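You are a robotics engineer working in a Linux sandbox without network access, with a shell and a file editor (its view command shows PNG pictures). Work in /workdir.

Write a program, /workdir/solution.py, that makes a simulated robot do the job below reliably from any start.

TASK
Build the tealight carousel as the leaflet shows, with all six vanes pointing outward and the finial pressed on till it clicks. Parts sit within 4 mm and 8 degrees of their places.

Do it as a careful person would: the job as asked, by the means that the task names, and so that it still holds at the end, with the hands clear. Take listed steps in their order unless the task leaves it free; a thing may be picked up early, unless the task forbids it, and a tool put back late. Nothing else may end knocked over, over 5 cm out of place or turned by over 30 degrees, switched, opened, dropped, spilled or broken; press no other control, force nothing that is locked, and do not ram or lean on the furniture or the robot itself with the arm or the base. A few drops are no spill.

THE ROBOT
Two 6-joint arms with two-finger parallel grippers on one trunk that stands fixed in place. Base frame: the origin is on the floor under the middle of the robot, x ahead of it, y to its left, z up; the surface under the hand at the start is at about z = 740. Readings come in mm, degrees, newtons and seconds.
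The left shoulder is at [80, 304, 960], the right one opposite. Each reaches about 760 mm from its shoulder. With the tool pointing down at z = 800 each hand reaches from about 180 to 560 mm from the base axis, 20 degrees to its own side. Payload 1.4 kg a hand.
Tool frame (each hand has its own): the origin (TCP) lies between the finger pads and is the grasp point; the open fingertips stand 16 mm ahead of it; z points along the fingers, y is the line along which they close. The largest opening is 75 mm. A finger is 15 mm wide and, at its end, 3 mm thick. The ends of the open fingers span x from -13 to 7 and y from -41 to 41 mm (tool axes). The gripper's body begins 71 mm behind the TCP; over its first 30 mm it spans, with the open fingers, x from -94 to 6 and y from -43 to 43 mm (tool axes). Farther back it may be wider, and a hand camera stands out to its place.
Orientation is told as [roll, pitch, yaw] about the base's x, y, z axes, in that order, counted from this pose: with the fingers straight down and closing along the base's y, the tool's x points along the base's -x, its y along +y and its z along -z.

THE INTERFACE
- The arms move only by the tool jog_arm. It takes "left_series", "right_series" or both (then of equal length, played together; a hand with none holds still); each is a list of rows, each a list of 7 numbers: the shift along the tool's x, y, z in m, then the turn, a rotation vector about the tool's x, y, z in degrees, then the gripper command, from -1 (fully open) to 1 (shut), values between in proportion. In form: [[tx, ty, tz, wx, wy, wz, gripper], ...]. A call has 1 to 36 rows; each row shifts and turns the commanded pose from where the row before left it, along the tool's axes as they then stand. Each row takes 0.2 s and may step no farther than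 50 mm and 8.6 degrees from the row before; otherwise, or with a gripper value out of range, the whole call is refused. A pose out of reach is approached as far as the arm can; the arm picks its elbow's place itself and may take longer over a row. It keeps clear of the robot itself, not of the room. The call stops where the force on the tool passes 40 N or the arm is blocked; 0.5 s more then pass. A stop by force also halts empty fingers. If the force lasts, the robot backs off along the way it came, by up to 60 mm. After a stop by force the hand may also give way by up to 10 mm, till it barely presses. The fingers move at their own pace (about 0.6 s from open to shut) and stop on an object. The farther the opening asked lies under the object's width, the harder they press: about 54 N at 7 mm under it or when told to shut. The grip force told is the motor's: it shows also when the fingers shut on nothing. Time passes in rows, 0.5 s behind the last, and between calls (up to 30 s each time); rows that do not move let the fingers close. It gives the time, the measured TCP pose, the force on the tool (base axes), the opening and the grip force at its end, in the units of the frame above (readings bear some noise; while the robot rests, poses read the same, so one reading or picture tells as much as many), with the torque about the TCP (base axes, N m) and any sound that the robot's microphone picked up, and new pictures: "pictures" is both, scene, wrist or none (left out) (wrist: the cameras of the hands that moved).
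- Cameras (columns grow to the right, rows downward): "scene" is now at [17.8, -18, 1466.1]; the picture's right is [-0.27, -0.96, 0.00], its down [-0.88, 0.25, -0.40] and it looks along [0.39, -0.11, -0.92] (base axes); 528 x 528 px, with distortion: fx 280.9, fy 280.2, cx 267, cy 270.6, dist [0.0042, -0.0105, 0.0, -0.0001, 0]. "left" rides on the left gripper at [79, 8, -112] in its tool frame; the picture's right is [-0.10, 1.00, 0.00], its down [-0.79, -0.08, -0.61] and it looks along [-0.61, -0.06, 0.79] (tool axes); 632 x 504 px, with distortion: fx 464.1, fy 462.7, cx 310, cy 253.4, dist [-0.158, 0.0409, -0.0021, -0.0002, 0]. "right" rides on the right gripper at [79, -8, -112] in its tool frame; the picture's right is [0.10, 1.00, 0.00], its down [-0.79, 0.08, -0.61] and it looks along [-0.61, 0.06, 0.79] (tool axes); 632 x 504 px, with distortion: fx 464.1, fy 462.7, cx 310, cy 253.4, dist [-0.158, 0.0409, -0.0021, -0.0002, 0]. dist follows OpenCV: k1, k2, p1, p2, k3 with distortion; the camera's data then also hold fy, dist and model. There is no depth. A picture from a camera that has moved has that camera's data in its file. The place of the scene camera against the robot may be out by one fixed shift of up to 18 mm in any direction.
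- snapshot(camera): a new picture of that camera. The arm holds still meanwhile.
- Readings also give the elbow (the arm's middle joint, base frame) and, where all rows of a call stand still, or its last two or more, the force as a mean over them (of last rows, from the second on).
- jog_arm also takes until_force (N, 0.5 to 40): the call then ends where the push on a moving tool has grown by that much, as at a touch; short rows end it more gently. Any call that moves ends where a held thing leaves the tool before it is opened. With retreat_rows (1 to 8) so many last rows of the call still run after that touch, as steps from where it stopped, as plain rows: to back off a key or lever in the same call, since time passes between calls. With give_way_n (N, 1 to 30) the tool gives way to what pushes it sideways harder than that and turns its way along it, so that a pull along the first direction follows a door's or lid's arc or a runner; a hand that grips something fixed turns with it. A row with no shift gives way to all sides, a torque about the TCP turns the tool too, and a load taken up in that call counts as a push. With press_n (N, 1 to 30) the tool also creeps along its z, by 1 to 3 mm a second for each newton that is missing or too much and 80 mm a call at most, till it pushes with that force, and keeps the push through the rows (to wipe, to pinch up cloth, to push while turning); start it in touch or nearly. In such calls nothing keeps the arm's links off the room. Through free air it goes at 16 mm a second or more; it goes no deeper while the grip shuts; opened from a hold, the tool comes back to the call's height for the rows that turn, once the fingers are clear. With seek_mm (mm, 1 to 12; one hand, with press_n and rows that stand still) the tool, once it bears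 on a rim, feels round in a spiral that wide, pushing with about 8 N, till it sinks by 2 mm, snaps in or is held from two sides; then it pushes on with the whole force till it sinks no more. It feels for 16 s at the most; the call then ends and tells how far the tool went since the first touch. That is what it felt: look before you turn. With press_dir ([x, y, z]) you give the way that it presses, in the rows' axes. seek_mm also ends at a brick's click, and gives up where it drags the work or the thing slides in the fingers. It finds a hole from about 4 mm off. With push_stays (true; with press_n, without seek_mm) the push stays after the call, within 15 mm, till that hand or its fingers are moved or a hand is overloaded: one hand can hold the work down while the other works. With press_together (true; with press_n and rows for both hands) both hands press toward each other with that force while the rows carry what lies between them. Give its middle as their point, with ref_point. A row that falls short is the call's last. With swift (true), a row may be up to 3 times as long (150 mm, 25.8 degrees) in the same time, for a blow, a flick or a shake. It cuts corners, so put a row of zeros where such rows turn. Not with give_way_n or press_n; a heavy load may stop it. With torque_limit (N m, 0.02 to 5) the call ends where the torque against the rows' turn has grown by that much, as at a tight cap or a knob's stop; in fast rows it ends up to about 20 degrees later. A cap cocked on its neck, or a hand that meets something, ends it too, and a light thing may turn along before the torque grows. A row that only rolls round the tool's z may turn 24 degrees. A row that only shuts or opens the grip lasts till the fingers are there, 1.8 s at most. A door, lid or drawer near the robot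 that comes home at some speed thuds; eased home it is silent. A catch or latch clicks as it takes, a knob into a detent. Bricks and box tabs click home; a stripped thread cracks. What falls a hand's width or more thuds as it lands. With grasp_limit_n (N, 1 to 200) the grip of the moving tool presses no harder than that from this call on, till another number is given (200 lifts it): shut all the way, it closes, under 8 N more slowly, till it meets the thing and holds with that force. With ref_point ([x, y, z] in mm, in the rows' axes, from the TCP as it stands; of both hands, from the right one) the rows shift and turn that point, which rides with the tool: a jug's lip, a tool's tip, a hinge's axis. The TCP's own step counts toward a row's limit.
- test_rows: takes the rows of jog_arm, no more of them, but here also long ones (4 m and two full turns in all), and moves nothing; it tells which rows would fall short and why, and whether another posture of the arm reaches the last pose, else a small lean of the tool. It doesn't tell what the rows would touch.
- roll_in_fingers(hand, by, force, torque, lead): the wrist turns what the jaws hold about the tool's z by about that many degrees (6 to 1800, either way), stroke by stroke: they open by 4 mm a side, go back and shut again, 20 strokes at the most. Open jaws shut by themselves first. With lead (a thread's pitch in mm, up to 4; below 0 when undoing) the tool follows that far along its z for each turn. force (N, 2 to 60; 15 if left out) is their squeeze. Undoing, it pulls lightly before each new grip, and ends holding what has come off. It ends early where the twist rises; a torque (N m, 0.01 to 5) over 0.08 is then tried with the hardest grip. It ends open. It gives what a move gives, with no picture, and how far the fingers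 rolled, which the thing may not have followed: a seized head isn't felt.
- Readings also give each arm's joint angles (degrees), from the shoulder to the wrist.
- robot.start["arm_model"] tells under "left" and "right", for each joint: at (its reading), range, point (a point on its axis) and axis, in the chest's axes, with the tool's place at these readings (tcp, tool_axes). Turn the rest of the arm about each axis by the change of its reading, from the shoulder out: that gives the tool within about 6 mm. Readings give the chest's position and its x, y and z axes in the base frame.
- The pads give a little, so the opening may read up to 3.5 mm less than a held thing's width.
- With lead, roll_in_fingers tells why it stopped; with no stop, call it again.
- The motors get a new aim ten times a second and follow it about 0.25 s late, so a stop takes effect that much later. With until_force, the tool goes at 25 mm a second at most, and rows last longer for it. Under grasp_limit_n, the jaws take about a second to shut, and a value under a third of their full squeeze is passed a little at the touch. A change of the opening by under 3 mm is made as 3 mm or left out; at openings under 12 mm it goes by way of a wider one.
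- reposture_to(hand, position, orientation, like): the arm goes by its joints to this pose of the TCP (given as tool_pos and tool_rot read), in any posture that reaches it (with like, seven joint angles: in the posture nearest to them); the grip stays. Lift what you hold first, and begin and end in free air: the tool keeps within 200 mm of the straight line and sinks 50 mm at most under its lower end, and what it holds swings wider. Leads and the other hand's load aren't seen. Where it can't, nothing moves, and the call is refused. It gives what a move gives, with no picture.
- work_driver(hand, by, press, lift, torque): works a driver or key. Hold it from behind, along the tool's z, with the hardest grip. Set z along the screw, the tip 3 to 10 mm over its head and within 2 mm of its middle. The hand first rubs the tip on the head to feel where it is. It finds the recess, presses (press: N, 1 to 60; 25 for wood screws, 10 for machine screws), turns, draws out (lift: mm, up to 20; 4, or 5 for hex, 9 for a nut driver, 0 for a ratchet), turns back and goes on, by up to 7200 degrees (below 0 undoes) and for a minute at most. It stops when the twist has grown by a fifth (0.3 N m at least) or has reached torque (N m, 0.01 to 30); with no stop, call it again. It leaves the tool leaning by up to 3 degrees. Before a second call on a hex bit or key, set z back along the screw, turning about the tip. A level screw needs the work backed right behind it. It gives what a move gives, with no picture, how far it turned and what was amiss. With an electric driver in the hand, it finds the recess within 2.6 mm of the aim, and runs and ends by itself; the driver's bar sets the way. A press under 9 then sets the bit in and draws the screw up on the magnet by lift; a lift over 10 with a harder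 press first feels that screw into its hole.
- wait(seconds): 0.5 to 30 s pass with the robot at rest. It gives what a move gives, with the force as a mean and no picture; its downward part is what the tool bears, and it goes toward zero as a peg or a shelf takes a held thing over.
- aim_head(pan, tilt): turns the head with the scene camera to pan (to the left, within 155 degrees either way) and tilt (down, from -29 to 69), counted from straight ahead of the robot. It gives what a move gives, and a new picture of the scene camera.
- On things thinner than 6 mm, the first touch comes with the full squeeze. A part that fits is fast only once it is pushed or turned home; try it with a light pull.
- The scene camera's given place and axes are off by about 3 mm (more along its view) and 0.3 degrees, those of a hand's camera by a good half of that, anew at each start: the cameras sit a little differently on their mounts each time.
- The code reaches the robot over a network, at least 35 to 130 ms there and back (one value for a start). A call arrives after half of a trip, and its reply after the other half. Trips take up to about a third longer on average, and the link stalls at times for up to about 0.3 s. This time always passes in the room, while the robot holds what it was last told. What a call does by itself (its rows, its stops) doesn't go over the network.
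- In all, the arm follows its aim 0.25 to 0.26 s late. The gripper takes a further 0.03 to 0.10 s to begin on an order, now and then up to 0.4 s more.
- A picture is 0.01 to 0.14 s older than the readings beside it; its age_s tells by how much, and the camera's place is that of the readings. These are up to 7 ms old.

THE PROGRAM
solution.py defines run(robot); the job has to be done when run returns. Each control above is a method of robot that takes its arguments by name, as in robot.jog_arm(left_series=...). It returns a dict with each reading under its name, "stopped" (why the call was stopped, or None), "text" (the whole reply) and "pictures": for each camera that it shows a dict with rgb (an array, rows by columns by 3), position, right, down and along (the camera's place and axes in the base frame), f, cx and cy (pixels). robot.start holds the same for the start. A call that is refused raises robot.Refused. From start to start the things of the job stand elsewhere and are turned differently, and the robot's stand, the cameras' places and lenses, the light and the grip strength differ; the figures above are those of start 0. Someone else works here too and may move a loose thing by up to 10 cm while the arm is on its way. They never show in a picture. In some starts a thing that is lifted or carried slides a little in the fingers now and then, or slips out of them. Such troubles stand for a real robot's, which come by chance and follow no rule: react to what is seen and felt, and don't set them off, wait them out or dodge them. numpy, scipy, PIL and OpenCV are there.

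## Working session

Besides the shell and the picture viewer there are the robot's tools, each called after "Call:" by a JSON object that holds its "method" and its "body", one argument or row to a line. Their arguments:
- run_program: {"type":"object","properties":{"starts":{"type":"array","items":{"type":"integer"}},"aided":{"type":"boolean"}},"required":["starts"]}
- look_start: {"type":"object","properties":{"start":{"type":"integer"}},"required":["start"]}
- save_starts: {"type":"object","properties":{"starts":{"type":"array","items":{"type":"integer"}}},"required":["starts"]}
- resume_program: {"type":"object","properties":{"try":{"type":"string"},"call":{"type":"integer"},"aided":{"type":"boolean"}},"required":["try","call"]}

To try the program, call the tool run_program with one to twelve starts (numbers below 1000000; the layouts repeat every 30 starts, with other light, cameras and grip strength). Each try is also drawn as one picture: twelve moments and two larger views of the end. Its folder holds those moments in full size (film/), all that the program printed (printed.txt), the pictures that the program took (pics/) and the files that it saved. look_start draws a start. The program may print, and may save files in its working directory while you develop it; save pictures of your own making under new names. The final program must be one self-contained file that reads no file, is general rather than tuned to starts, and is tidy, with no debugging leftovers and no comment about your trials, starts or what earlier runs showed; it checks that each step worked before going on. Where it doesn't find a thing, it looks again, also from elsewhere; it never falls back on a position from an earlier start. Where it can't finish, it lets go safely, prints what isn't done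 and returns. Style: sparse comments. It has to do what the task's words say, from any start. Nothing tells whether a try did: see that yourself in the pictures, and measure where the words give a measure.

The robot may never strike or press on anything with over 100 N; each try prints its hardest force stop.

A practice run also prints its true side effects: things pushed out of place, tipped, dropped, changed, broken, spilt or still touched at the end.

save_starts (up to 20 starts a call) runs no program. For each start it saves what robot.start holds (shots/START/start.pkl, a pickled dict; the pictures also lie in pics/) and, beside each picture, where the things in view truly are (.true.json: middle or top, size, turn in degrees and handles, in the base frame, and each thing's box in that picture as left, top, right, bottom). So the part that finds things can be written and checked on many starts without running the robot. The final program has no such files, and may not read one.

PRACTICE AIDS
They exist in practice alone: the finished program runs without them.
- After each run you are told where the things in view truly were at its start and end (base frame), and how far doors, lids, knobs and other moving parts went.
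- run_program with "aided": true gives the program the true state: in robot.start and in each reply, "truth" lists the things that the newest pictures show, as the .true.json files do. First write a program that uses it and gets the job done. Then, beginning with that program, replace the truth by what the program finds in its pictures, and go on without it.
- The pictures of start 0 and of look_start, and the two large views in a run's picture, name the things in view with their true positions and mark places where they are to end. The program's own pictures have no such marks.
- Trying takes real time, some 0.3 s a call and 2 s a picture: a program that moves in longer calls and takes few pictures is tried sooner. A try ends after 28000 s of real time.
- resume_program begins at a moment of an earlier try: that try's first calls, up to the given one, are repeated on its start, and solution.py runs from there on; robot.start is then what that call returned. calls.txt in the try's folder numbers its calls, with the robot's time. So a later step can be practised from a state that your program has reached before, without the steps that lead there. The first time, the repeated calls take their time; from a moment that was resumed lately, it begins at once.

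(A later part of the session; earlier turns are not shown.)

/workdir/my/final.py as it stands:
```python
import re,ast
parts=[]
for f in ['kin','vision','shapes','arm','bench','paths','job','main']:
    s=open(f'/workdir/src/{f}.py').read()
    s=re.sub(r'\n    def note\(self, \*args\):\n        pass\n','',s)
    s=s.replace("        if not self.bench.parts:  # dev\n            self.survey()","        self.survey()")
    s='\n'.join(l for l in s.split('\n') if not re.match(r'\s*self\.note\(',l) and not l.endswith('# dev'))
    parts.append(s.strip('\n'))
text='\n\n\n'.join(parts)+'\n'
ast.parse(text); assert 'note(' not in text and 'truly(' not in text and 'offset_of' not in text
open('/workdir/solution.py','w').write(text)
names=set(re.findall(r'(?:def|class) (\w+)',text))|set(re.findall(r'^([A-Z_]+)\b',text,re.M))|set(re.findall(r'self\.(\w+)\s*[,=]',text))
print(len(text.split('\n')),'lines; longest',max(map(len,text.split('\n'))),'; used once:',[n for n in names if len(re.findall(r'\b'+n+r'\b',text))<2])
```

```bash
cd /workdir && cp -r src old/src051 && python3 my/final.py && cp solution.py old/final2.py && wc solution.py && grep -n "#" solution.py | cut -c1-150 && grep -n "open(\|truth\|note(\|print(\|import " solution.py && python3 -m pyflakes solution.py 2>&1 | head; python3 -c "import ast;ast.parse(open('solution.py').read())"; diff old/final1.py solution.py | grep -c '^[<>]'
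```

```text
2335 lines; longest 120 ; used once: ['run']
  2334  14005 114627 solution.py
120:        # The links as complex numbers (out + i up) in the arm's plane, with all joints at zero.
160:# Cues: how the colour changes towards the inside of an outline.
162:# Paints: log red/green, log blue/green and log green against the mat, as mean and width.
770:# How far the command has to lead each joint, rising and falling, before the joint follows.
773:# Millimetres that a degree of each joint is worth at the hand.
775:STIFFNESS = np.array([80, 80, 80, 10, 10, 10])  # N m per radian
979:DEPTH_DOUBT = 1.5  # mm by which a hand's own camera misjudges how far away its load is
1433:TRAVEL_GAPS = np.array([30, 18, 14])  # to the parts, the room and the other arm
1543:HANDY = 25  # degrees left of the line from the right shoulder to the hub: there a vane is set in most easily
1554:            if depth + 0.3 * abs(sway) < 18:  # else the higher finger would miss the part
2083:            if (seat.ahead(part) or 0) > gate:  # it has caught on a rim that it had passed
2145:                lean[2] = 1 - seat.offset(arm.held)[2]  # a vane that bears on the hub would tip it
2:import contextlib
3:import itertools
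4:import math
5:from functools import cached_property
7:import cv2
8:import numpy as np
9:from scipy.sparse.csgraph import dijkstra
10:from scipy.spatial import ConvexHull, cKDTree
11:from scipy.spatial.distance import cdist
12:from scipy.spatial.transform import Rotation
2331:        print("Stopped:", error)
2334:    print("Not done: " + "; ".join(undone) if undone else "The carousel is built.")
python3.13: No module named pyflakes
55
```

Call:
{"method": "run_program", "body": {
  "starts": [312,313,314,315,316,317,318,319,320,321,322,323]
}}

```text
start 312: the program ran to its end; ended at 1786 s after 755 calls; force stops 0; side effects: none; picture: runs/052_start312/film.png
truly, at the start (base frame, mm): carousel base middle [461.0, -165.0, 763.0], turned -91.0 degrees; tree turntable middle [485.0, 165.0, 871.0], turned -91.0 degrees; tealight middle [323.0, 2.0, 757.0], turned -91.0 degrees; tealight middle [324.0, 74.0, 757.0], turned -91.0 degrees; tealight middle [395.0, 1.0, 757.0], turned -91.0 degrees; tealight middle [396.0, 73.0, 757.0], turned -91.0 degrees; turned post middle [330.0, 147.0, 836.0], turned -91.0 degrees; turned post middle [331.0, 207.0, 836.0], turned -91.0 degrees; top beam middle [583.0, -426.0, 765.0], turned -91.0 degrees; spoked hub middle [514.0, 30.0, 767.0], turned -81.0 degrees; fan vane middle [346.0, -343.0, 769.0], turned -1.0 degrees; fan vane middle [345.0, -423.0, 769.0], turned -1.0 degrees; fan vane middle [344.0, -503.0, 769.0], turned -1.0 degrees; fan vane middle [471.0, -345.0, 769.0], turned -1.0 degrees; fan vane middle [470.0, -425.0, 769.0], turned -1.0 degrees; fan vane middle [469.0, -505.0, 769.0], turned -1.0 degrees
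truly, at the end (base frame, mm): carousel base middle [462.0, -165.0, 763.0], turned -91.0 degrees; tree turntable middle [461.0, -164.0, 876.0], turned -92.0 degrees; tealight middle [527.0, -221.0, 779.0], turned -131.0 degrees; tealight middle [396.0, -220.0, 779.0], turned -102.0 degrees; tealight middle [528.0, -109.0, 779.0], turned -115.0 degrees; tealight middle [396.0, -108.0, 779.0], turned -103.0 degrees; turned post middle [461.0, -245.0, 841.0], turned -144.0 degrees; turned post middle [463.0, -85.0, 841.0], turned -113.0 degrees; top beam middle [462.0, -165.0, 917.0], turned -91.0 degrees; spoked hub middle [462.0, -164.0, 967.0], turned -31.0 degrees; fan vane middle [461.0, -237.0, 967.0], turned -91.0 degrees; fan vane middle [524.0, -202.0, 967.0], turned -31.0 degrees; fan vane middle [525.0, -129.0, 967.0], turned 29.0 degrees; fan vane middle [462.0, -92.0, 967.0], turned 89.0 degrees; fan vane middle [399.0, -127.0, 967.0], turned 149.0 degrees; fan vane middle [398.0, -200.0, 967.0], turned -151.0 degrees
The carousel is built.

start 313: the program ran to its end; ended at 1659 s after 697 calls; force stops 0; side effects: none; picture: runs/052_start313/film.png
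truly, at the start (base frame, mm): carousel base middle [513.0, -204.0, 763.0], turned -90.0 degrees; tree turntable middle [535.0, 126.0, 871.0], turned -90.0 degrees; tealight middle [374.0, -38.0, 757.0], turned -90.0 degrees; tealight middle [374.0, 34.0, 757.0], turned -90.0 degrees; tealight middle [446.0, -39.0, 757.0], turned -90.0 degrees; tealight middle [446.0, 33.0, 757.0], turned -90.0 degrees; turned post middle [380.0, 107.0, 836.0], turned -90.0 degrees; turned post middle [380.0, 167.0, 836.0], turned -90.0 degrees; top beam middle [637.0, -464.0, 765.0], turned -90.0 degrees; spoked hub middle [564.0, -9.0, 767.0], turned -80.0 degrees; fan vane middle [399.0, -383.0, 769.0], turned 0.0 degrees; fan vane middle [399.0, -463.0, 769.0], turned 0.0 degrees; fan vane middle [399.0, -543.0, 769.0], turned 0.0 degrees; fan vane middle [524.0, -384.0, 769.0], turned 0.0 degrees; fan vane middle [524.0, -464.0, 769.0], turned 0.0 degrees; fan vane middle [524.0, -544.0, 769.0], turned 0.0 degrees
truly, at the end (base frame, mm): carousel base middle [513.0, -204.0, 763.0], turned -90.0 degrees; tree turntable middle [513.0, -204.0, 876.0], turned -90.0 degrees; tealight middle [579.0, -149.0, 779.0], turned -112.0 degrees; tealight middle [448.0, -260.0, 779.0], turned -93.0 degrees; tealight middle [448.0, -149.0, 779.0], turned -91.0 degrees; tealight middle [579.0, -261.0, 779.0], turned -124.0 degrees; turned post middle [513.0, -284.0, 841.0], turned -144.0 degrees; turned post middle [514.0, -124.0, 841.0], turned -131.0 degrees; top beam middle [514.0, -204.0, 917.0], turned -90.0 degrees; spoked hub middle [513.0, -204.0, 967.0], turned -30.0 degrees; fan vane middle [450.0, -168.0, 967.0], turned 150.0 degrees; fan vane middle [576.0, -241.0, 967.0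], turned -30.0 degrees; fan vane middle [576.0, -168.0, 967.0], turned 30.0 degrees; fan vane middle [513.0, -132.0, 967.0], turned 90.0 degrees; fan vane middle [451.0, -241.0, 967.0], turned -150.0 degrees; fan vane middle [513.0, -277.0, 967.0], turned -90.0 degrees
The carousel is built.

start 314: the program ran to its end; ended at 1532 s after 623 calls; force stops 0; side effects: none; picture: runs/052_start314/film.png
truly, at the start (base frame, mm): carousel base middle [473.0, -198.0, 763.0], turned -89.0 degrees; tree turntable middle [485.0, 133.0, 871.0], turned -89.0 degrees; tealight middle [329.0, -36.0, 757.0], turned -89.0 degrees; tealight middle [327.0, 36.0, 757.0], turned -89.0 degrees; tealight middle [401.0, -34.0, 757.0], turned -89.0 degrees; tealight middle [399.0, 38.0, 757.0], turned -89.0 degrees; turned post middle [331.0, 109.0, 836.0], turned -89.0 degrees; turned post middle [330.0, 169.0, 836.0], turned -89.0 degrees; top beam middle [603.0, -455.0, 765.0], turned -89.0 degrees; spoked hub middle [518.0, -2.0, 767.0], turned -79.0 degrees; fan vane middle [363.0, -380.0, 769.0], turned 1.0 degrees; fan vane middle [365.0, -460.0, 769.0], turned 1.0 degrees; fan vane middle [367.0, -540.0, 769.0], turned 1.0 degrees; fan vane middle [488.0, -377.0, 769.0], turned 1.0 degrees; fan vane middle [490.0, -457.0, 769.0], turned 1.0 degrees; fan vane middle [492.0, -537.0, 769.0], turned 1.0 degrees
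truly, at the end (base frame, mm): carousel base middle [473.0, -198.0, 763.0], turned -89.0 degrees; tree turntable middle [473.0, -198.0, 876.0], turned -90.0 degrees; tealight middle [537.0, -141.0, 779.0], turned -107.0 degrees; tealight middle [406.0, -142.0, 779.0], turned -85.0 degrees; tealight middle [540.0, -253.0, 779.0], turned -117.0 degrees; tealight middle [408.0, -255.0, 779.0], turned -127.0 degrees; turned post middle [475.0, -278.0, 841.0], turned -140.0 degrees; turned post middle [471.0, -117.0, 841.0], turned -127.0 degrees; top beam middle [473.0, -197.0, 917.0], turned -89.0 degrees; spoked hub middle [473.0, -197.0, 967.0], turned -29.0 degrees; fan vane middle [537.0, -232.0, 967.0], turned -29.0 degrees; fan vane middle [475.0, -270.0, 967.0], turned -89.0 degrees; fan vane middle [535.0, -160.0, 967.0], turned 31.0 degrees; fan vane middle [472.0, -125.0, 967.0], turned 91.0 degrees; fan vane middle [410.0, -162.0, 967.0], turned 151.0 degrees; fan vane middle [411.0, -235.0, 967.0], turned -149.0 degrees
The carousel is built.

start 315: the program ran to its end; ended at 1568 s after 658 calls; force stops 0; side effects: none; picture: runs/052_start315/film.png
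truly, at the start (base frame, mm): carousel base middle [460.0, -205.0, 763.0], turned -90.0 degrees; tree turntable middle [480.0, 125.0, 871.0], turned -90.0 degrees; tealight middle [320.0, -40.0, 757.0], turned -90.0 degrees; tealight middle [320.0, 32.0, 757.0], turned -90.0 degrees; tealight middle [392.0, -40.0, 757.0], turned -90.0 degrees; tealight middle [392.0, 32.0, 757.0], turned -90.0 degrees; turned post middle [325.0, 105.0, 836.0], turned -90.0 degrees; turned post middle [325.0, 165.0, 836.0], turned -90.0 degrees; top beam middle [585.0, -465.0, 765.0], turned -90.0 degrees; spoked hub middle [510.0, -10.0, 767.0], turned -80.0 degrees; fan vane middle [346.0, -385.0, 769.0], turned 0.0 degrees; fan vane middle [346.0, -465.0, 769.0], turned 0.0 degrees; fan vane middle [346.0, -545.0, 769.0], turned 0.0 degrees; fan vane middle [471.0, -385.0, 769.0], turned 0.0 degrees; fan vane middle [471.0, -465.0, 769.0], turned 0.0 degrees; fan vane middle [471.0, -545.0, 769.0], turned 0.0 degrees
truly, at the end (base frame, mm): carousel base middle [460.0, -205.0, 763.0], turned -90.0 degrees; tree turntable middle [460.0, -205.0, 876.0], turned -91.0 degrees; tealight middle [526.0, -261.0, 779.0], turned -119.0 degrees; tealight middle [394.0, -261.0, 779.0], turned -100.0 degrees; tealight middle [526.0, -150.0, 779.0], turned -117.0 degrees; tealight middle [394.0, -149.0, 779.0], turned -117.0 degrees; turned post middle [460.0, -285.0, 841.0], turned -140.0 degrees; turned post middle [460.0, -125.0, 841.0], turned -129.0 degrees; top beam middle [460.0, -205.0, 917.0], turned -90.0 degrees; spoked hub middle [460.0, -205.0, 967.0], turned -30.0 degrees; fan vane middle [460.0, -277.0, 967.0], turned -90.0 degrees; fan vane middle [523.0, -168.0,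 967.0], turned 30.0 degrees; fan vane middle [523.0, -241.0, 967.0], turned -30.0 degrees; fan vane middle [460.0, -132.0, 967.0], turned 90.0 degrees; fan vane middle [397.0, -168.0, 967.0], turned 150.0 degrees; fan vane middle [397.0, -241.0, 967.0], turned -150.0 degrees
The carousel is built.

start 316: the program ran to its end; ended at 1888 s after 811 calls; force stops 0; side effects: none; picture: runs/052_start316/film.png
truly, at the start (base frame, mm): carousel base middle [471.0, -202.0, 763.0], turned -90.0 degrees; tree turntable middle [489.0, 129.0, 871.0], turned -90.0 degrees; tealight middle [330.0, -38.0, 757.0], turned -90.0 degrees; tealight middle [329.0, 34.0, 757.0], turned -90.0 degrees; tealight middle [402.0, -37.0, 757.0], turned -90.0 degrees; tealight middle [401.0, 35.0, 757.0], turned -90.0 degrees; turned post middle [334.0, 107.0, 836.0], turned -90.0 degrees; turned post middle [333.0, 167.0, 836.0], turned -90.0 degrees; top beam middle [598.0, -461.0, 765.0], turned -90.0 degrees; spoked hub middle [520.0, -6.0, 767.0], turned -80.0 degrees; fan vane middle [359.0, -383.0, 769.0], turned 0.0 degrees; fan vane middle [360.0, -463.0, 769.0], turned 0.0 degrees; fan vane middle [361.0, -543.0, 769.0], turned 0.0 degrees; fan vane middle [484.0, -382.0, 769.0], turned 0.0 degrees; fan vane middle [485.0, -461.0, 769.0], turned 0.0 degrees; fan vane middle [486.0, -541.0, 769.0], turned 0.0 degrees
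truly, at the end (base frame, mm): carousel base middle [471.0, -202.0, 763.0], turned -90.0 degrees; tree turntable middle [471.0, -202.0, 876.0], turned -89.0 degrees; tealight middle [405.0, -258.0, 779.0], turned -123.0 degrees; tealight middle [404.0, -147.0, 779.0], turned -59.0 degrees; tealight middle [537.0, -257.0, 779.0], turned -124.0 degrees; tealight middle [536.0, -146.0, 779.0], turned -112.0 degrees; turned post middle [472.0, -282.0, 841.0], turned -145.0 degrees; turned post middle [471.0, -122.0, 841.0], turned -130.0 degrees; top beam middle [471.0, -202.0, 917.0], turned -90.0 degrees; spoked hub middle [471.0, -202.0, 967.0], turned -29.0 degrees; fan vane middle [473.0, -274.0, 967.0], turned -89.0 degrees; fan vane middle [535.0, -237.0, 967.0], turned -29.0 degrees; fan vane middle [534.0, -164.0, 967.0], turned 31.0 degrees; fan vane middle [470.0, -129.0, 967.0], turned 91.0 degrees; fan vane middle [408.0, -166.0, 967.0], turned 151.0 degrees; fan vane middle [409.0, -239.0, 967.0], turned -149.0 degrees
The carousel is built.

start 317: the program ran to its end; ended at 1433 s after 601 calls; force stops 0; side effects: none; picture: runs/052_start317/film.png
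truly, at the start (base frame, mm): carousel base middle [460.0, -205.0, 763.0], turned -90.0 degrees; tree turntable middle [480.0, 125.0, 871.0], turned -90.0 degrees; tealight middle [320.0, -40.0, 757.0], turned -90.0 degrees; tealight middle [320.0, 32.0, 757.0], turned -90.0 degrees; tealight middle [392.0, -40.0, 757.0], turned -90.0 degrees; tealight middle [392.0, 32.0, 757.0], turned -90.0 degrees; turned post middle [325.0, 105.0, 836.0], turned -90.0 degrees; turned post middle [325.0, 165.0, 836.0], turned -90.0 degrees; top beam middle [585.0, -465.0, 765.0], turned -90.0 degrees; spoked hub middle [510.0, -10.0, 767.0], turned -80.0 degrees; fan vane middle [346.0, -385.0, 769.0], turned 0.0 degrees; fan vane middle [346.0, -465.0, 769.0], turned 0.0 degrees; fan vane middle [346.0, -545.0, 769.0], turned 0.0 degrees; fan vane middle [471.0, -385.0, 769.0], turned 0.0 degrees; fan vane middle [471.0, -465.0, 769.0], turned 0.0 degrees; fan vane middle [471.0, -545.0, 769.0], turned 0.0 degrees
truly, at the end (base frame, mm): carousel base middle [460.0, -205.0, 763.0], turned -90.0 degrees; tree turntable middle [460.0, -205.0, 876.0], turned -90.0 degrees; tealight middle [526.0, -261.0, 779.0], turned -113.0 degrees; tealight middle [395.0, -262.0, 779.0], turned -75.0 degrees; tealight middle [525.0, -149.0, 779.0], turned -121.0 degrees; tealight middle [393.0, -150.0, 779.0], turned -94.0 degrees; turned post middle [460.0, -286.0, 841.0], turned -144.0 degrees; turned post middle [460.0, -125.0, 841.0], turned -120.0 degrees; top beam middle [460.0, -206.0, 917.0], turned -90.0 degrees; spoked hub middle [460.0, -205.0, 967.0], turned -30.0 degrees; fan vane middle [460.0, -278.0, 967.0], turned -90.0 degrees; fan vane middle [523.0, -242.0, 967.0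], turned -30.0 degrees; fan vane middle [523.0, -169.0, 967.0], turned 30.0 degrees; fan vane middle [460.0, -133.0, 967.0], turned 90.0 degrees; fan vane middle [397.0, -169.0, 967.0], turned 150.0 degrees; fan vane middle [397.0, -242.0, 967.0], turned -150.0 degrees
The carousel is built.

start 318: the program ran to its end; ended at 1539 s after 631 calls; force stops 0; side effects: none; picture: runs/052_start318/film.png
truly, at the start (base frame, mm): carousel base middle [460.0, -205.0, 763.0], turned -90.0 degrees; tree turntable middle [480.0, 125.0, 871.0], turned -90.0 degrees; tealight middle [320.0, -40.0, 757.0], turned -90.0 degrees; tealight middle [320.0, 32.0, 757.0], turned -90.0 degrees; tealight middle [392.0, -40.0, 757.0], turned -90.0 degrees; tealight middle [392.0, 32.0, 757.0], turned -90.0 degrees; turned post middle [325.0, 105.0, 836.0], turned -90.0 degrees; turned post middle [325.0, 165.0, 836.0], turned -90.0 degrees; top beam middle [585.0, -465.0, 765.0], turned -90.0 degrees; spoked hub middle [510.0, -10.0, 767.0], turned -80.0 degrees; fan vane middle [346.0, -385.0, 769.0], turned 0.0 degrees; fan vane middle [346.0, -465.0, 769.0], turned 0.0 degrees; fan vane middle [346.0, -545.0, 769.0], turned 0.0 degrees; fan vane middle [471.0, -385.0, 769.0], turned 0.0 degrees; fan vane middle [471.0, -465.0, 769.0], turned 0.0 degrees; fan vane middle [471.0, -545.0, 769.0], turned 0.0 degrees
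truly, at the end (base frame, mm): carousel base middle [460.0, -205.0, 763.0], turned -90.0 degrees; tree turntable middle [460.0, -205.0, 876.0], turned -90.0 degrees; tealight middle [394.0, -261.0, 779.0], turned -129.0 degrees; tealight middle [393.0, -148.0, 779.0], turned -83.0 degrees; tealight middle [526.0, -261.0, 779.0], turned -127.0 degrees; tealight middle [527.0, -149.0, 779.0], turned -115.0 degrees; turned post middle [460.0, -285.0, 841.0], turned -145.0 degrees; turned post middle [460.0, -125.0, 841.0], turned -129.0 degrees; top beam middle [460.0, -205.0, 917.0], turned -90.0 degrees; spoked hub middle [460.0, -205.0, 967.0], turned -30.0 degrees; fan vane middle [460.0, -278.0, 967.0], turned -90.0 degrees; fan vane middle [523.0, -242.0, 967.0], turned -30.0 degrees; fan vane middle [523.0, -169.0, 967.0], turned 30.0 degrees; fan vane middle [461.0, -133.0, 967.0], turned 90.0 degrees; fan vane middle [397.0, -169.0, 967.0], turned 150.0 degrees; fan vane middle [397.0, -241.0, 967.0], turned -150.0 degrees
The carousel is built.

start 319: the program ran to its end; ended at 2119 s after 873 calls; force stops 0; side effects: none; picture: runs/052_start319/film.png
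truly, at the start (base frame, mm): carousel base middle [470.0, -43.0, 763.0], turned -89.0 degrees; tree turntable middle [484.0, 288.0, 871.0], turned -89.0 degrees; tealight middle [327.0, 120.0, 757.0], turned -89.0 degrees; tealight middle [326.0, 192.0, 757.0], turned -89.0 degrees; tealight middle [399.0, 121.0, 757.0], turned -89.0 degrees; tealight middle [398.0, 193.0, 757.0], turned -89.0 degrees; turned post middle [329.0, 265.0, 836.0], turned -89.0 degrees; turned post middle [328.0, 325.0, 836.0], turned -89.0 degrees; top beam middle [600.0, -300.0, 765.0], turned -89.0 degrees; spoked hub middle [516.0, 153.0, 767.0], turned -79.0 degrees; fan vane middle [360.0, -225.0, 769.0], turned 1.0 degrees; fan vane middle [361.0, -305.0, 769.0], turned 1.0 degrees; fan vane middle [363.0, -385.0, 769.0], turned 1.0 degrees; fan vane middle [485.0, -223.0, 769.0], turned 1.0 degrees; fan vane middle [486.0, -303.0, 769.0], turned 1.0 degrees; fan vane middle [488.0, -382.0, 769.0], turned 1.0 degrees
truly, at the end (base frame, mm): carousel base middle [470.0, -43.0, 763.0], turned -89.0 degrees; tree turntable middle [471.0, -43.0, 876.0], turned -91.0 degrees; tealight middle [538.0, -97.0, 779.0], turned -136.0 degrees; tealight middle [404.0, 12.0, 779.0], turned -111.0 degrees; tealight middle [536.0, 14.0, 779.0], turned -81.0 degrees; tealight middle [407.0, -101.0, 779.0], turned -121.0 degrees; turned post middle [472.0, -123.0, 841.0], turned -149.0 degrees; turned post middle [469.0, 37.0, 841.0], turned -129.0 degrees; top beam middle [471.0, -43.0, 917.0], turned -89.0 degrees; spoked hub middle [471.0, -43.0, 967.0], turned -89.0 degrees; fan vane middle [472.0, -116.0, 967.0], turned -89.0 degrees; fan vane middle [534.0, -79.0, 967.0], turned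 -29.0 degrees; fan vane middle [533.0, -6.0, 967.0], turned 31.0 degrees; fan vane middle [407.0, -8.0, 967.0], turned 151.0 degrees; fan vane middle [470.0, 29.0, 967.0], turned 91.0 degrees; fan vane middle [408.0, -80.0, 967.0], turned -149.0 degrees
The carousel is built.

start 320: the program ran to its end; ended at 1642 s after 712 calls; force stops 0; side effects: none; picture: runs/052_start320/film.png
truly, at the start (base frame, mm): carousel base middle [412.0, -176.0, 763.0], turned -90.0 degrees; tree turntable middle [431.0, 154.0, 871.0], turned -90.0 degrees; tealight middle [271.0, -12.0, 757.0], turned -90.0 degrees; tealight middle [271.0, 60.0, 757.0], turned -90.0 degrees; tealight middle [343.0, -11.0, 757.0], turned -90.0 degrees; tealight middle [343.0, 61.0, 757.0], turned -90.0 degrees; turned post middle [276.0, 133.0, 836.0], turned -90.0 degrees; turned post middle [276.0, 193.0, 836.0], turned -90.0 degrees; top beam middle [537.0, -436.0, 765.0], turned -90.0 degrees; spoked hub middle [461.0, 19.0, 767.0], turned -80.0 degrees; fan vane middle [298.0, -357.0, 769.0], turned 0.0 degrees; fan vane middle [299.0, -437.0, 769.0], turned 0.0 degrees; fan vane middle [299.0, -517.0, 769.0], turned 0.0 degrees; fan vane middle [423.0, -356.0, 769.0], turned 0.0 degrees; fan vane middle [424.0, -436.0, 769.0], turned 0.0 degrees; fan vane middle [424.0, -516.0, 769.0], turned 0.0 degrees
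truly, at the end (base frame, mm): carousel base middle [412.0, -176.0, 763.0], turned -90.0 degrees; tree turntable middle [412.0, -177.0, 876.0], turned -91.0 degrees; tealight middle [477.0, -121.0, 779.0], turned -137.0 degrees; tealight middle [346.0, -120.0, 779.0], turned -71.0 degrees; tealight middle [346.0, -232.0, 779.0], turned -130.0 degrees; tealight middle [477.0, -233.0, 779.0], turned -131.0 degrees; turned post middle [412.0, -256.0, 841.0], turned -141.0 degrees; turned post middle [412.0, -96.0, 841.0], turned -131.0 degrees; top beam middle [412.0, -177.0, 917.0], turned -90.0 degrees; spoked hub middle [412.0, -177.0, 967.0], turned -30.0 degrees; fan vane middle [412.0, -249.0, 967.0], turned -90.0 degrees; fan vane middle [475.0, -213.0, 967.0], turned -30.0 degrees; fan vane middle [475.0, -141.0, 967.0], turned 30.0 degrees; fan vane middle [412.0, -104.0, 967.0], turned 90.0 degrees; fan vane middle [349.0, -141.0, 967.0], turned 150.0 degrees; fan vane middle [349.0, -213.0, 967.0], turned -150.0 degrees
The carousel is built.

start 321: the program ran to its end; ended at 1354 s after 576 calls; force stops 0; side effects: none; picture: runs/052_start321/film.png
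truly, at the start (base frame, mm): carousel base middle [470.0, -196.0, 763.0], turned -88.0 degrees; tree turntable middle [480.0, 135.0, 871.0], turned -88.0 degrees; tealight middle [325.0, -35.0, 757.0], turned -88.0 degrees; tealight middle [323.0, 37.0, 757.0], turned -88.0 degrees; tealight middle [397.0, -33.0, 757.0], turned -88.0 degrees; tealight middle [395.0, 39.0, 757.0], turned -88.0 degrees; turned post middle [326.0, 110.0, 836.0], turned -88.0 degrees; turned post middle [324.0, 170.0, 836.0], turned -88.0 degrees; top beam middle [602.0, -452.0, 765.0], turned -88.0 degrees; spoked hub middle [514.0, 1.0, 767.0], turned -78.0 degrees; fan vane middle [361.0, -379.0, 769.0], turned 2.0 degrees; fan vane middle [364.0, -459.0, 769.0], turned 2.0 degrees; fan vane middle [366.0, -539.0, 769.0], turned 2.0 degrees; fan vane middle [486.0, -375.0, 769.0], turned 2.0 degrees; fan vane middle [489.0, -455.0, 769.0], turned 2.0 degrees; fan vane middle [491.0, -535.0, 769.0], turned 2.0 degrees
truly, at the end (base frame, mm): carousel base middle [470.0, -196.0, 763.0], turned -88.0 degrees; tree turntable middle [469.0, -196.0, 876.0], turned -89.0 degrees; tealight middle [406.0, -254.0, 779.0], turned -127.0 degrees; tealight middle [402.0, -143.0, 779.0], turned -87.0 degrees; tealight middle [539.0, -250.0, 779.0], turned -117.0 degrees; tealight middle [534.0, -139.0, 779.0], turned -118.0 degrees; turned post middle [472.0, -276.0, 841.0], turned -139.0 degrees; turned post middle [468.0, -116.0, 841.0], turned -128.0 degrees; top beam middle [470.0, -196.0, 917.0], turned -88.0 degrees; spoked hub middle [470.0, -196.0, 967.0], turned -29.0 degrees; fan vane middle [471.0, -268.0, 967.0], turned -89.0 degrees; fan vane middle [533.0, -231.0, 967.0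], turned -29.0 degrees; fan vane middle [532.0, -158.0, 967.0], turned 31.0 degrees; fan vane middle [468.0, -123.0, 967.0], turned 91.0 degrees; fan vane middle [406.0, -161.0, 967.0], turned 151.0 degrees; fan vane middle [408.0, -234.0, 967.0], turned -149.0 degrees
The carousel is built.

start 322: the program ran to its end; ended at 1612 s after 694 calls; force stops 0; side effects: none; picture: runs/052_start322/film.png
truly, at the start (base frame, mm): carousel base middle [516.0, -165.0, 763.0], turned -90.0 degrees; tree turntable middle [533.0, 165.0, 871.0], turned -90.0 degrees; tealight middle [375.0, -1.0, 757.0], turned -90.0 degrees; tealight middle [374.0, 71.0, 757.0], turned -90.0 degrees; tealight middle [447.0, -1.0, 757.0], turned -90.0 degrees; tealight middle [446.0, 71.0, 757.0], turned -90.0 degrees; turned post middle [378.0, 144.0, 836.0], turned -90.0 degrees; turned post middle [378.0, 204.0, 836.0], turned -90.0 degrees; top beam middle [643.0, -424.0, 765.0], turned -90.0 degrees; spoked hub middle [564.0, 30.0, 767.0], turned -80.0 degrees; fan vane middle [404.0, -346.0, 769.0], turned 0.0 degrees; fan vane middle [405.0, -426.0, 769.0], turned 0.0 degrees; fan vane middle [405.0, -506.0, 769.0], turned 0.0 degrees; fan vane middle [529.0, -345.0, 769.0], turned 0.0 degrees; fan vane middle [530.0, -425.0, 769.0], turned 0.0 degrees; fan vane middle [530.0, -505.0, 769.0], turned 0.0 degrees
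truly, at the end (base frame, mm): carousel base middle [516.0, -165.0, 763.0], turned -90.0 degrees; tree turntable middle [516.0, -165.0, 876.0], turned -91.0 degrees; tealight middle [452.0, -222.0, 779.0], turned -116.0 degrees; tealight middle [582.0, -108.0, 779.0], turned -129.0 degrees; tealight middle [584.0, -221.0, 779.0], turned -120.0 degrees; tealight middle [449.0, -109.0, 779.0], turned -111.0 degrees; turned post middle [517.0, -245.0, 841.0], turned -129.0 degrees; turned post middle [516.0, -85.0, 841.0], turned -128.0 degrees; top beam middle [517.0, -165.0, 917.0], turned -90.0 degrees; spoked hub middle [517.0, -165.0, 967.0], turned -29.0 degrees; fan vane middle [580.0, -200.0, 967.0], turned -29.0 degrees; fan vane middle [454.0, -202.0, 967.0], turned -149.0 degrees; fan vane middle [579.0, -128.0, 967.0], turned 31.0 degrees; fan vane middle [516.0, -92.0, 967.0], turned 91.0 degrees; fan vane middle [454.0, -129.0, 967.0], turned 151.0 degrees; fan vane middle [517.0, -237.0, 967.0], turned -89.0 degrees
The carousel is built.

start 323: the program ran to its end; ended at 1569 s after 641 calls; force stops 0; side effects: none; picture: runs/052_start323/film.png
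truly, at the start (base frame, mm): carousel base middle [469.0, -198.0, 763.0], turned -90.0 degrees; tree turntable middle [488.0, 132.0, 871.0], turned -90.0 degrees; tealight middle [329.0, -34.0, 757.0], turned -90.0 degrees; tealight middle [328.0, 38.0, 757.0], turned -90.0 degrees; tealight middle [401.0, -34.0, 757.0], turned -90.0 degrees; tealight middle [400.0, 38.0, 757.0], turned -90.0 degrees; turned post middle [333.0, 111.0, 836.0], turned -90.0 degrees; turned post middle [333.0, 171.0, 836.0], turned -90.0 degrees; top beam middle [595.0, -458.0, 765.0], turned -90.0 degrees; spoked hub middle [518.0, -3.0, 767.0], turned -80.0 degrees; fan vane middle [357.0, -379.0, 769.0], turned 0.0 degrees; fan vane middle [357.0, -459.0, 769.0], turned 0.0 degrees; fan vane middle [357.0, -539.0, 769.0], turned 0.0 degrees; fan vane middle [482.0, -378.0, 769.0], turned 0.0 degrees; fan vane middle [482.0, -458.0, 769.0], turned 0.0 degrees; fan vane middle [482.0, -538.0, 769.0], turned 0.0 degrees
truly, at the end (base frame, mm): carousel base middle [469.0, -198.0, 763.0], turned -90.0 degrees; tree turntable middle [469.0, -198.0, 876.0], turned -90.0 degrees; tealight middle [402.0, -142.0, 779.0], turned -111.0 degrees; tealight middle [403.0, -254.0, 779.0], turned -100.0 degrees; tealight middle [534.0, -143.0, 779.0], turned -114.0 degrees; tealight middle [535.0, -254.0, 779.0], turned -130.0 degrees; turned post middle [470.0, -278.0, 841.0], turned -150.0 degrees; turned post middle [469.0, -118.0, 841.0], turned -140.0 degrees; top beam middle [469.0, -199.0, 917.0], turned -90.0 degrees; spoked hub middle [470.0, -198.0, 967.0], turned -30.0 degrees; fan vane middle [533.0, -162.0, 968.0], turned 30.0 degrees; fan vane middle [532.0, -234.0, 967.0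], turned -30.0 degrees; fan vane middle [470.0, -271.0, 967.0], turned -90.0 degrees; fan vane middle [469.0, -125.0, 967.0], turned 90.0 degrees; fan vane middle [407.0, -162.0, 967.0], turned 150.0 degrees; fan vane middle [407.0, -235.0, 967.0], turned -150.0 degrees
The carousel is built.
```

```bash
cd /workdir && ls runs/052_start312 runs/052_start312/film && ls runs/052_start312/pics | wc -l && head -5 runs/052_start312/calls.txt && cat runs/052_start312/printed.txt; awk '{print $4,$5,$6,$7,$8}' runs/052_start31*/calls.txt | sort | uniq -c | head; ls runs/052_start312/pics | tail -5; cat my/sheet.py; cat my/replay.py
```

```text
runs/052_start312:
calls.txt
film
film.png
pics
printed.txt
solution.py

runs/052_start312/film:
00_0s.png
01_45s.png
02_114s.png
03_166s.png
04_271s.png
05_390s.png
06_612s.png
07_852s.png
08_1058s.png
09_1238s.png
10_1540s.png
11_1786s.png
730
1 3.3 s jog_arm
2 3.4 s snapshot
3 11.2 s jog_arm
4 11.3 s snapshot
5 17.4 s jog_arm
The carousel is built.
   2954 jog_arm    
   2695 snapshot    
805_left.png
810_left.json
810_left.png
813_right.json
813_right.png
import sys,glob,cv2,numpy as np
run,a,b,side,step=sys.argv[1],int(sys.argv[2]),int(sys.argv[3]),sys.argv[4],int(sys.argv[5])
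fs=[f for f in sorted(glob.glob(f'/workdir/runs/{run}/pics/*{side}.png')) if a<=int(f.split('/')[-1][:3])<=b][::step][:20]
ims=[]
for f in fs:
    im=cv2.resize(cv2.imread(f)[::-1,::-1],None,fx=0.5,fy=0.5,interpolation=cv2.INTER_AREA).copy(); cv2.putText(im,f.split('/')[-1][:5],(4,16),0,0.55,(0,255,255),2); ims.append(im)
h,w=ims[0].shape[:2]; cols=5
S=np.zeros((h*((len(ims)+cols-1)//cols),w*cols,3),np.uint8)
for k,i in enumerate(ims): S[k//cols*h:k//cols*h+h,k%cols*w:k%cols*w+w]=i
cv2.imwrite('/workdir/my/a.png',S)
"""forced replay of an unaided try from its saved pictures: replay.py RUN"""
import sys,os,glob,pickle,json
run=sys.argv[1]; S=run.split('start')[-1]; SRC=sys.argv[2] if len(sys.argv)>2 else 'src'
os.makedirs(f'/workdir/runs/rp_start{S}',exist_ok=True); os.chdir(f'/workdir/runs/rp_start{S}')
for f in ['kin','vision','shapes','arm','bench','paths','job']: exec(open(f'/workdir/{SRC}/{f}.py').read())
exec(open('/workdir/my/harness.py').read())
def data(path):
    d=json.load(open(path[:-4]+'.json')); d['rgb']=cv2.imread(path)[:,:,::-1].copy(); return d
start=pickle.load(open(f'/workdir/shots/{S}/start.pkl','rb'))
P=f'/workdir/runs/{run}/pics/'
for side in ('left','right'): start['pictures'][side]=data(P+f'000_{side}.png')
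files=[f for f in sorted(glob.glob(P+'*.png'),key=lambda f:int(os.path.basename(f).split('_')[0])) if not os.path.basename(f).startswith('000')]
nominal={s:inv(read_pose(start,s))@Picture(start['pictures'][s]).read for s in ('left','right')}
class Fake:
    Refused=type('Refused',(Exception,),{})
    def __init__(s): s.start,s.n,s.t,s.k=start,0,0,0
robot=Fake()
def setq(arm,q): arm.q=np.array(q); arm.read=arm.chain.fk(arm.q); arm.aim=arm.q.copy()
Arm.send=lambda self,aims,**k: None
Arm.rest_at=lambda self,aims,goal: setq(self,goal)
def press(self,*a): return True
Arm.press=press
Arm.reach=lambda self,T,*a,**k: setq(self,self.joints_for(T)) or True
_grab=Job.grab
def grab(self,part,arm,grasp): arm.wanted=GRIPS[part.kind].width; return _grab(self,part,arm,grasp)
Job.grab=grab
def fingers(self,opening,**k):
    self.grip=float(np.clip(1-2*opening/WIDE_OPEN,-1,1)); self.opening=opening if opening else self.wanted-1.0
Arm.fingers=fingers
def picture(self):
    f=files[robot.k]; robot.k+=1; robot.n=int(os.path.basename(f).split('_')[0])
    if self.side not in os.path.basename(f): log('DIVERGED',f); raise SystemExit('diverged at '+f)
    p=Picture(data(f)); T=p.read@inv(nominal[self.side])
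    d=np.linalg.norm((T-self.read)[:3,3])
    if d>12: log('   JUMP',os.path.basename(f),d)
    setq(self,self.chain.ik(T)); return p
Arm.picture=picture
STOP_AT=os.environ.get('STOP_AT')
job=STATE['job']=Job(robot)
try: job.build()
except KeyboardInterrupt: pass
except Trouble as t: log('FAILED',t); print('FAILED',t)
print(job.undone(),robot.k,len(files))
```

View /workdir/runs/052_start319/film.png

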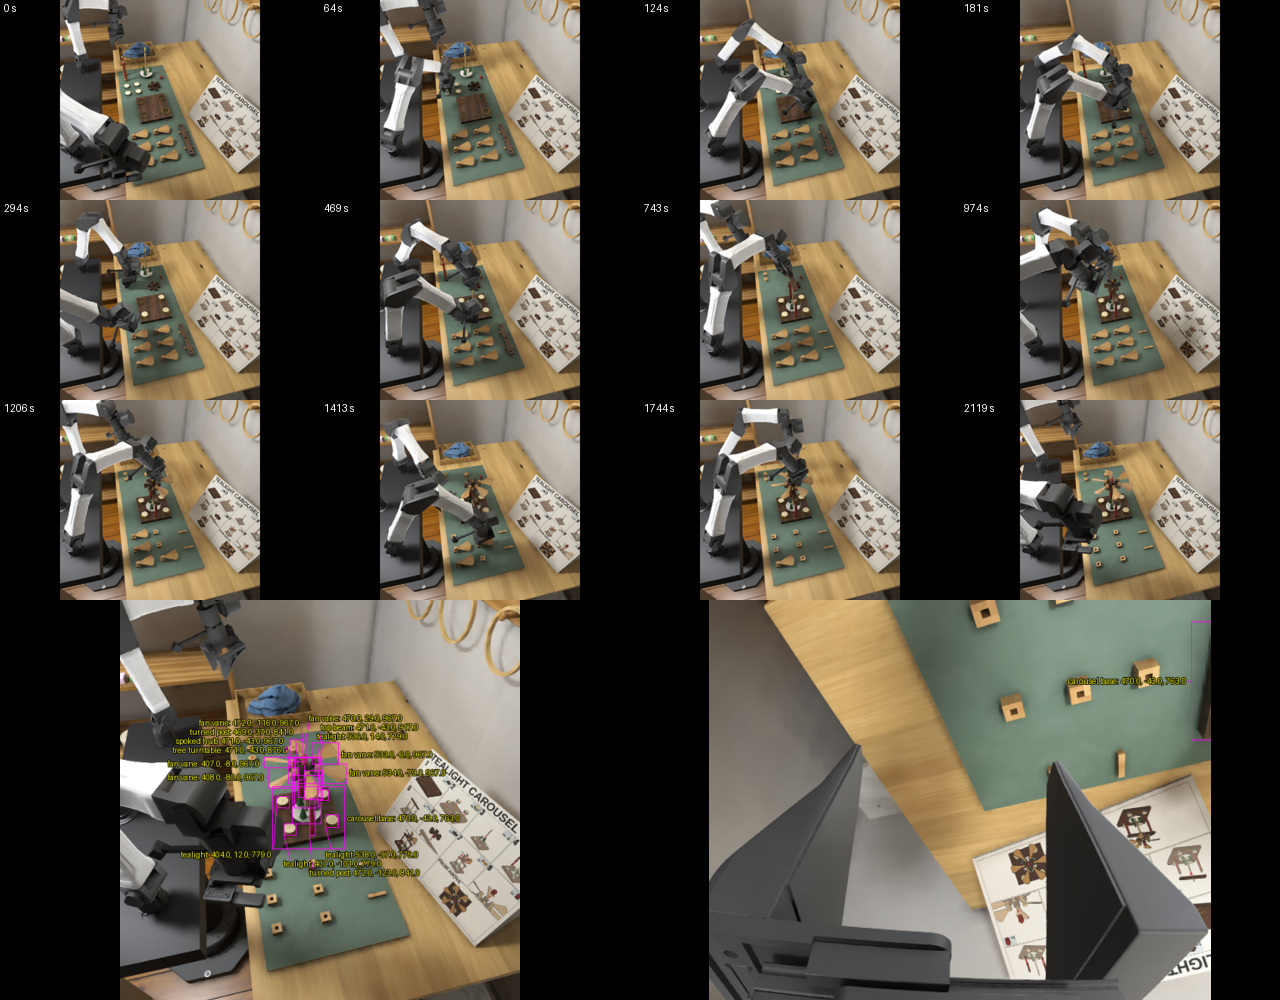

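```bash
cd /workdir && cat > my/lasts.py <<'E'
import sys,glob,cv2,os,numpy as np
ims=[]
for d in sorted(glob.glob(f'/workdir/runs/{sys.argv[1]}_start*')):
    fs=sorted(glob.glob(d+'/pics/*.png'),key=lambda f:int(os.path.basename(f).split('_')[0]))
    im=cv2.resize(cv2.imread(fs[-1])[::-1,::-1],None,fx=0.75,fy=0.75,interpolation=cv2.INTER_AREA).copy()
    cv2.putText(im,d.split('_')[-1]+' '+os.path.basename(fs[-1])[:-4],(4,18),0,0.6,(0,255,255),2); ims.append(im)
h,w=ims[0].shape[:2]; cols=4
S=np.zeros((h*((len(ims)+cols-1)//cols),w*cols,3),np.uint8)
for k,i in enumerate(ims): S[k//cols*h:k//cols*h+h,k%cols*w:k%cols*w+w]=i
cv2.imwrite('/workdir/my/a.png',S)
E
python3 my/lasts.py 052
```

```text
(no output)
```

View /workdir/my/a.png

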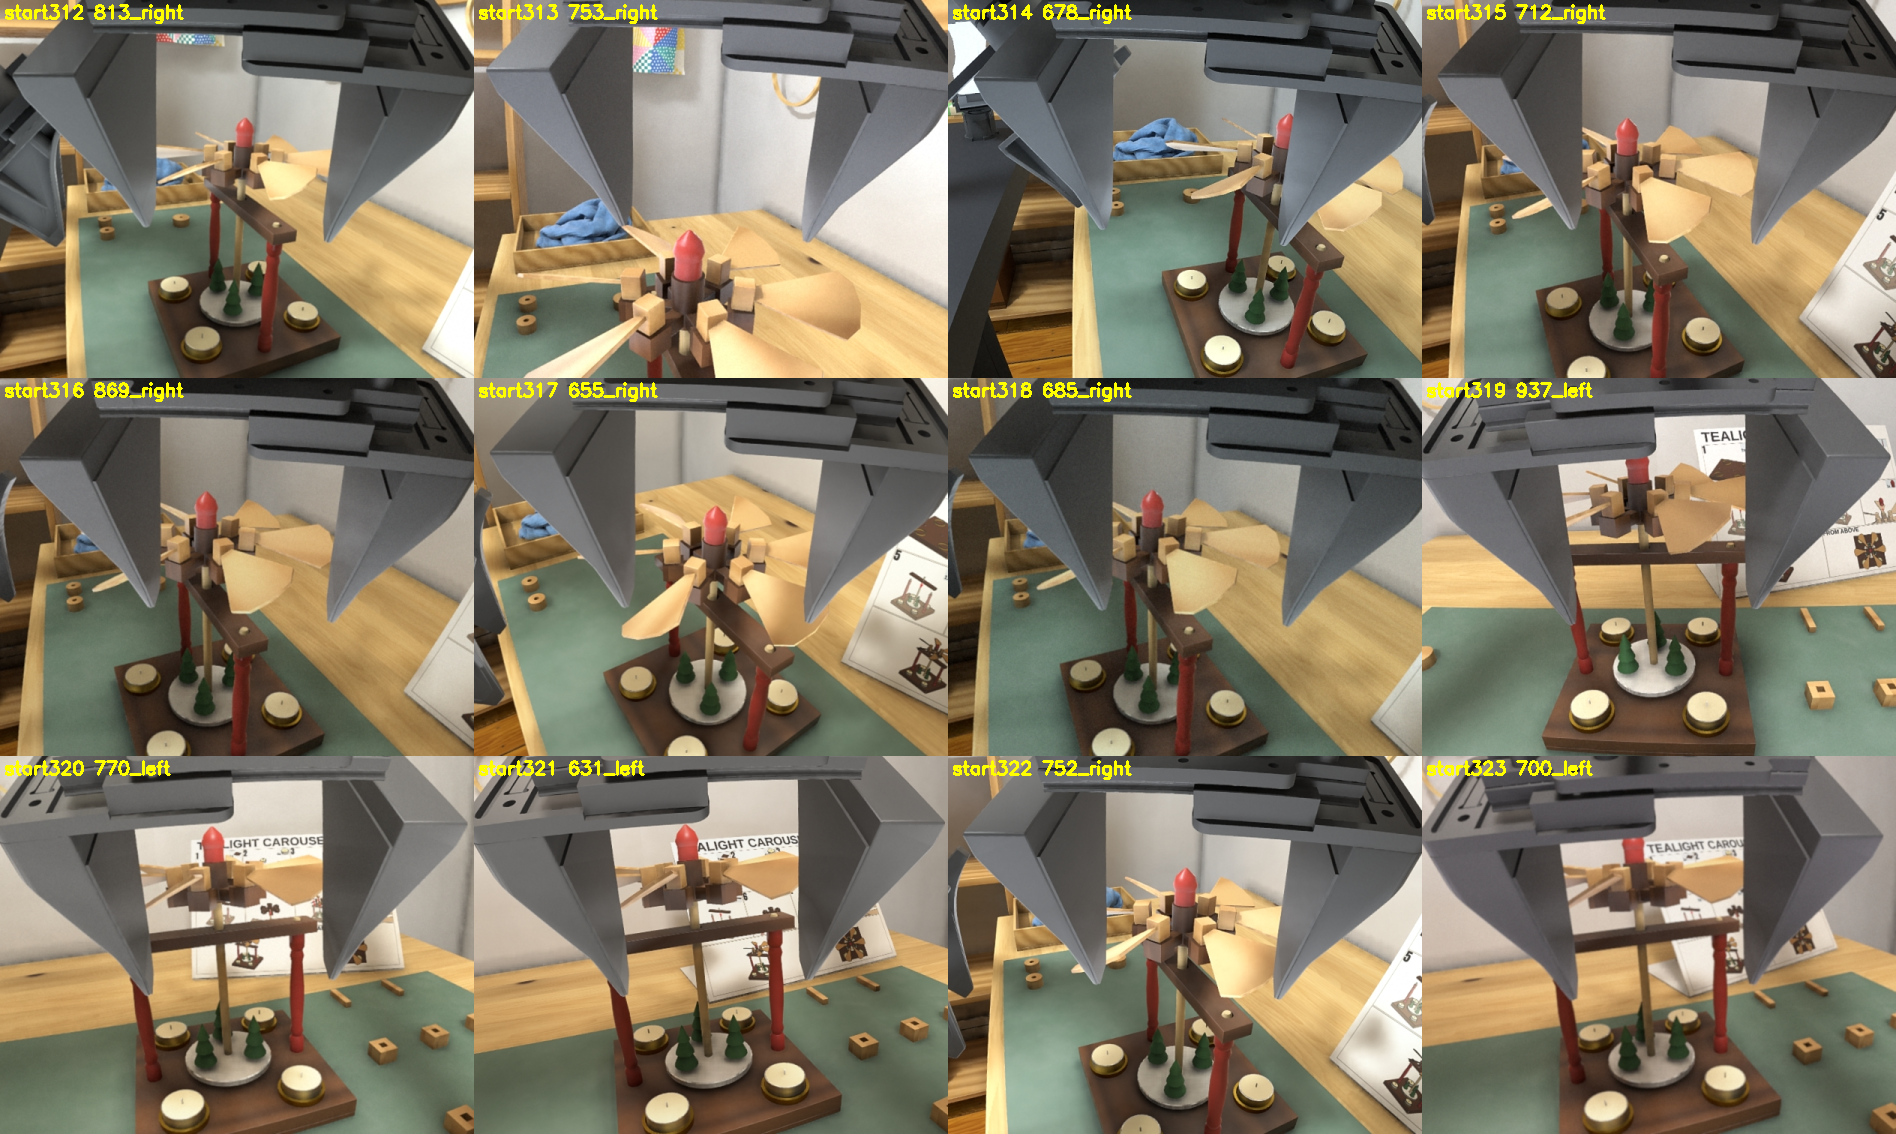

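Call:
{"method": "save_starts", "body": {
  "starts": [312,313,314,315,316,317,318,319,320,321,322,323]
}}

```text
shots/312: start.pkl, pics/000_scene.true.json, pics/000_right.true.json, pics/000_left.true.json
shots/313: start.pkl, pics/000_scene.true.json, pics/000_right.true.json, pics/000_left.true.json
shots/314: start.pkl, pics/000_scene.true.json, pics/000_right.true.json, pics/000_left.true.json
shots/315: start.pkl, pics/000_scene.true.json, pics/000_right.true.json, pics/000_left.true.json
shots/316: start.pkl, pics/000_scene.true.json, pics/000_right.true.json, pics/000_left.true.json
shots/317: start.pkl, pics/000_scene.true.json, pics/000_right.true.json, pics/000_left.true.json
shots/318: start.pkl, pics/000_scene.true.json, pics/000_right.true.json, pics/000_left.true.json
shots/319: start.pkl, pics/000_scene.true.json, pics/000_right.true.json, pics/000_left.true.json
shots/320: start.pkl, pics/000_scene.true.json, pics/000_right.true.json, pics/000_left.true.json
shots/321: start.pkl, pics/000_scene.true.json, pics/000_right.true.json, pics/000_left.true.json
shots/322: start.pkl, pics/000_scene.true.json, pics/000_right.true.json, pics/000_left.true.json
shots/323: start.pkl, pics/000_scene.true.json, pics/000_right.true.json, pics/000_left.true.json
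```

```bash
cd /workdir && rm -rf runs/rp_start20* runs/rp_start21*; df -h . | tail -1; (for s in 312 313 314 315 316 317 318 319 320 321 322 323; do echo $s; done | OMP_NUM_THREADS=1 OPENBLAS_NUM_THREADS=1 xargs -P2 -I{} sh -c 'python3 my/replay.py 052_start{} > my/rp_{}.txt 2>&1'); for s in 312 313 314 315 316 317 318 319 320 321 322 323; do echo "== $s"; cut -c1-160 my/rp_$s.txt | tail -8; done
```

```text
/dev/vda        252G   26G   56G  32% /
== 312
TROUBLE 20 the base is not where it was
TROUBLE 33 the tealight is not where it was
diverged at /workdir/runs/052_start312/pics/038_left.png
== 313
TROUBLE 199 the turntable is not where it was
diverged at /workdir/runs/052_start313/pics/200_left.png
== 314
diverged at /workdir/runs/052_start314/pics/018_left.png
== 315
diverged at /workdir/runs/052_start315/pics/059_right.png
== 316
TROUBLE 79 the hand doesn't get to the tealight
diverged at /workdir/runs/052_start316/pics/080_left.png
== 317
VERIFY 655 [0.66 0.06 0.  ] 0.14675633443869174 -0.012386661820244171 [] [] 
[] 282 282
== 318
diverged at /workdir/runs/052_start318/pics/075_right.png
== 319
TROUBLE 118 the tealight is not where it was
diverged at /workdir/runs/052_start319/pics/125_right.png
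== 320
diverged at /workdir/runs/052_start320/pics/545_left.png
== 321
diverged at /workdir/runs/052_start321/pics/075_left.png
== 322
TROUBLE 21 the tealight is not where it was
diverged at /workdir/runs/052_start322/pics/040_left.png
== 323
TROUBLE 151 the tealight is not where it was
TROUBLE 156 the left arm finds no way back
TROUBLE 156 the left arm finds no way back
diverged at /workdir/runs/052_start323/pics/161_right.png
```

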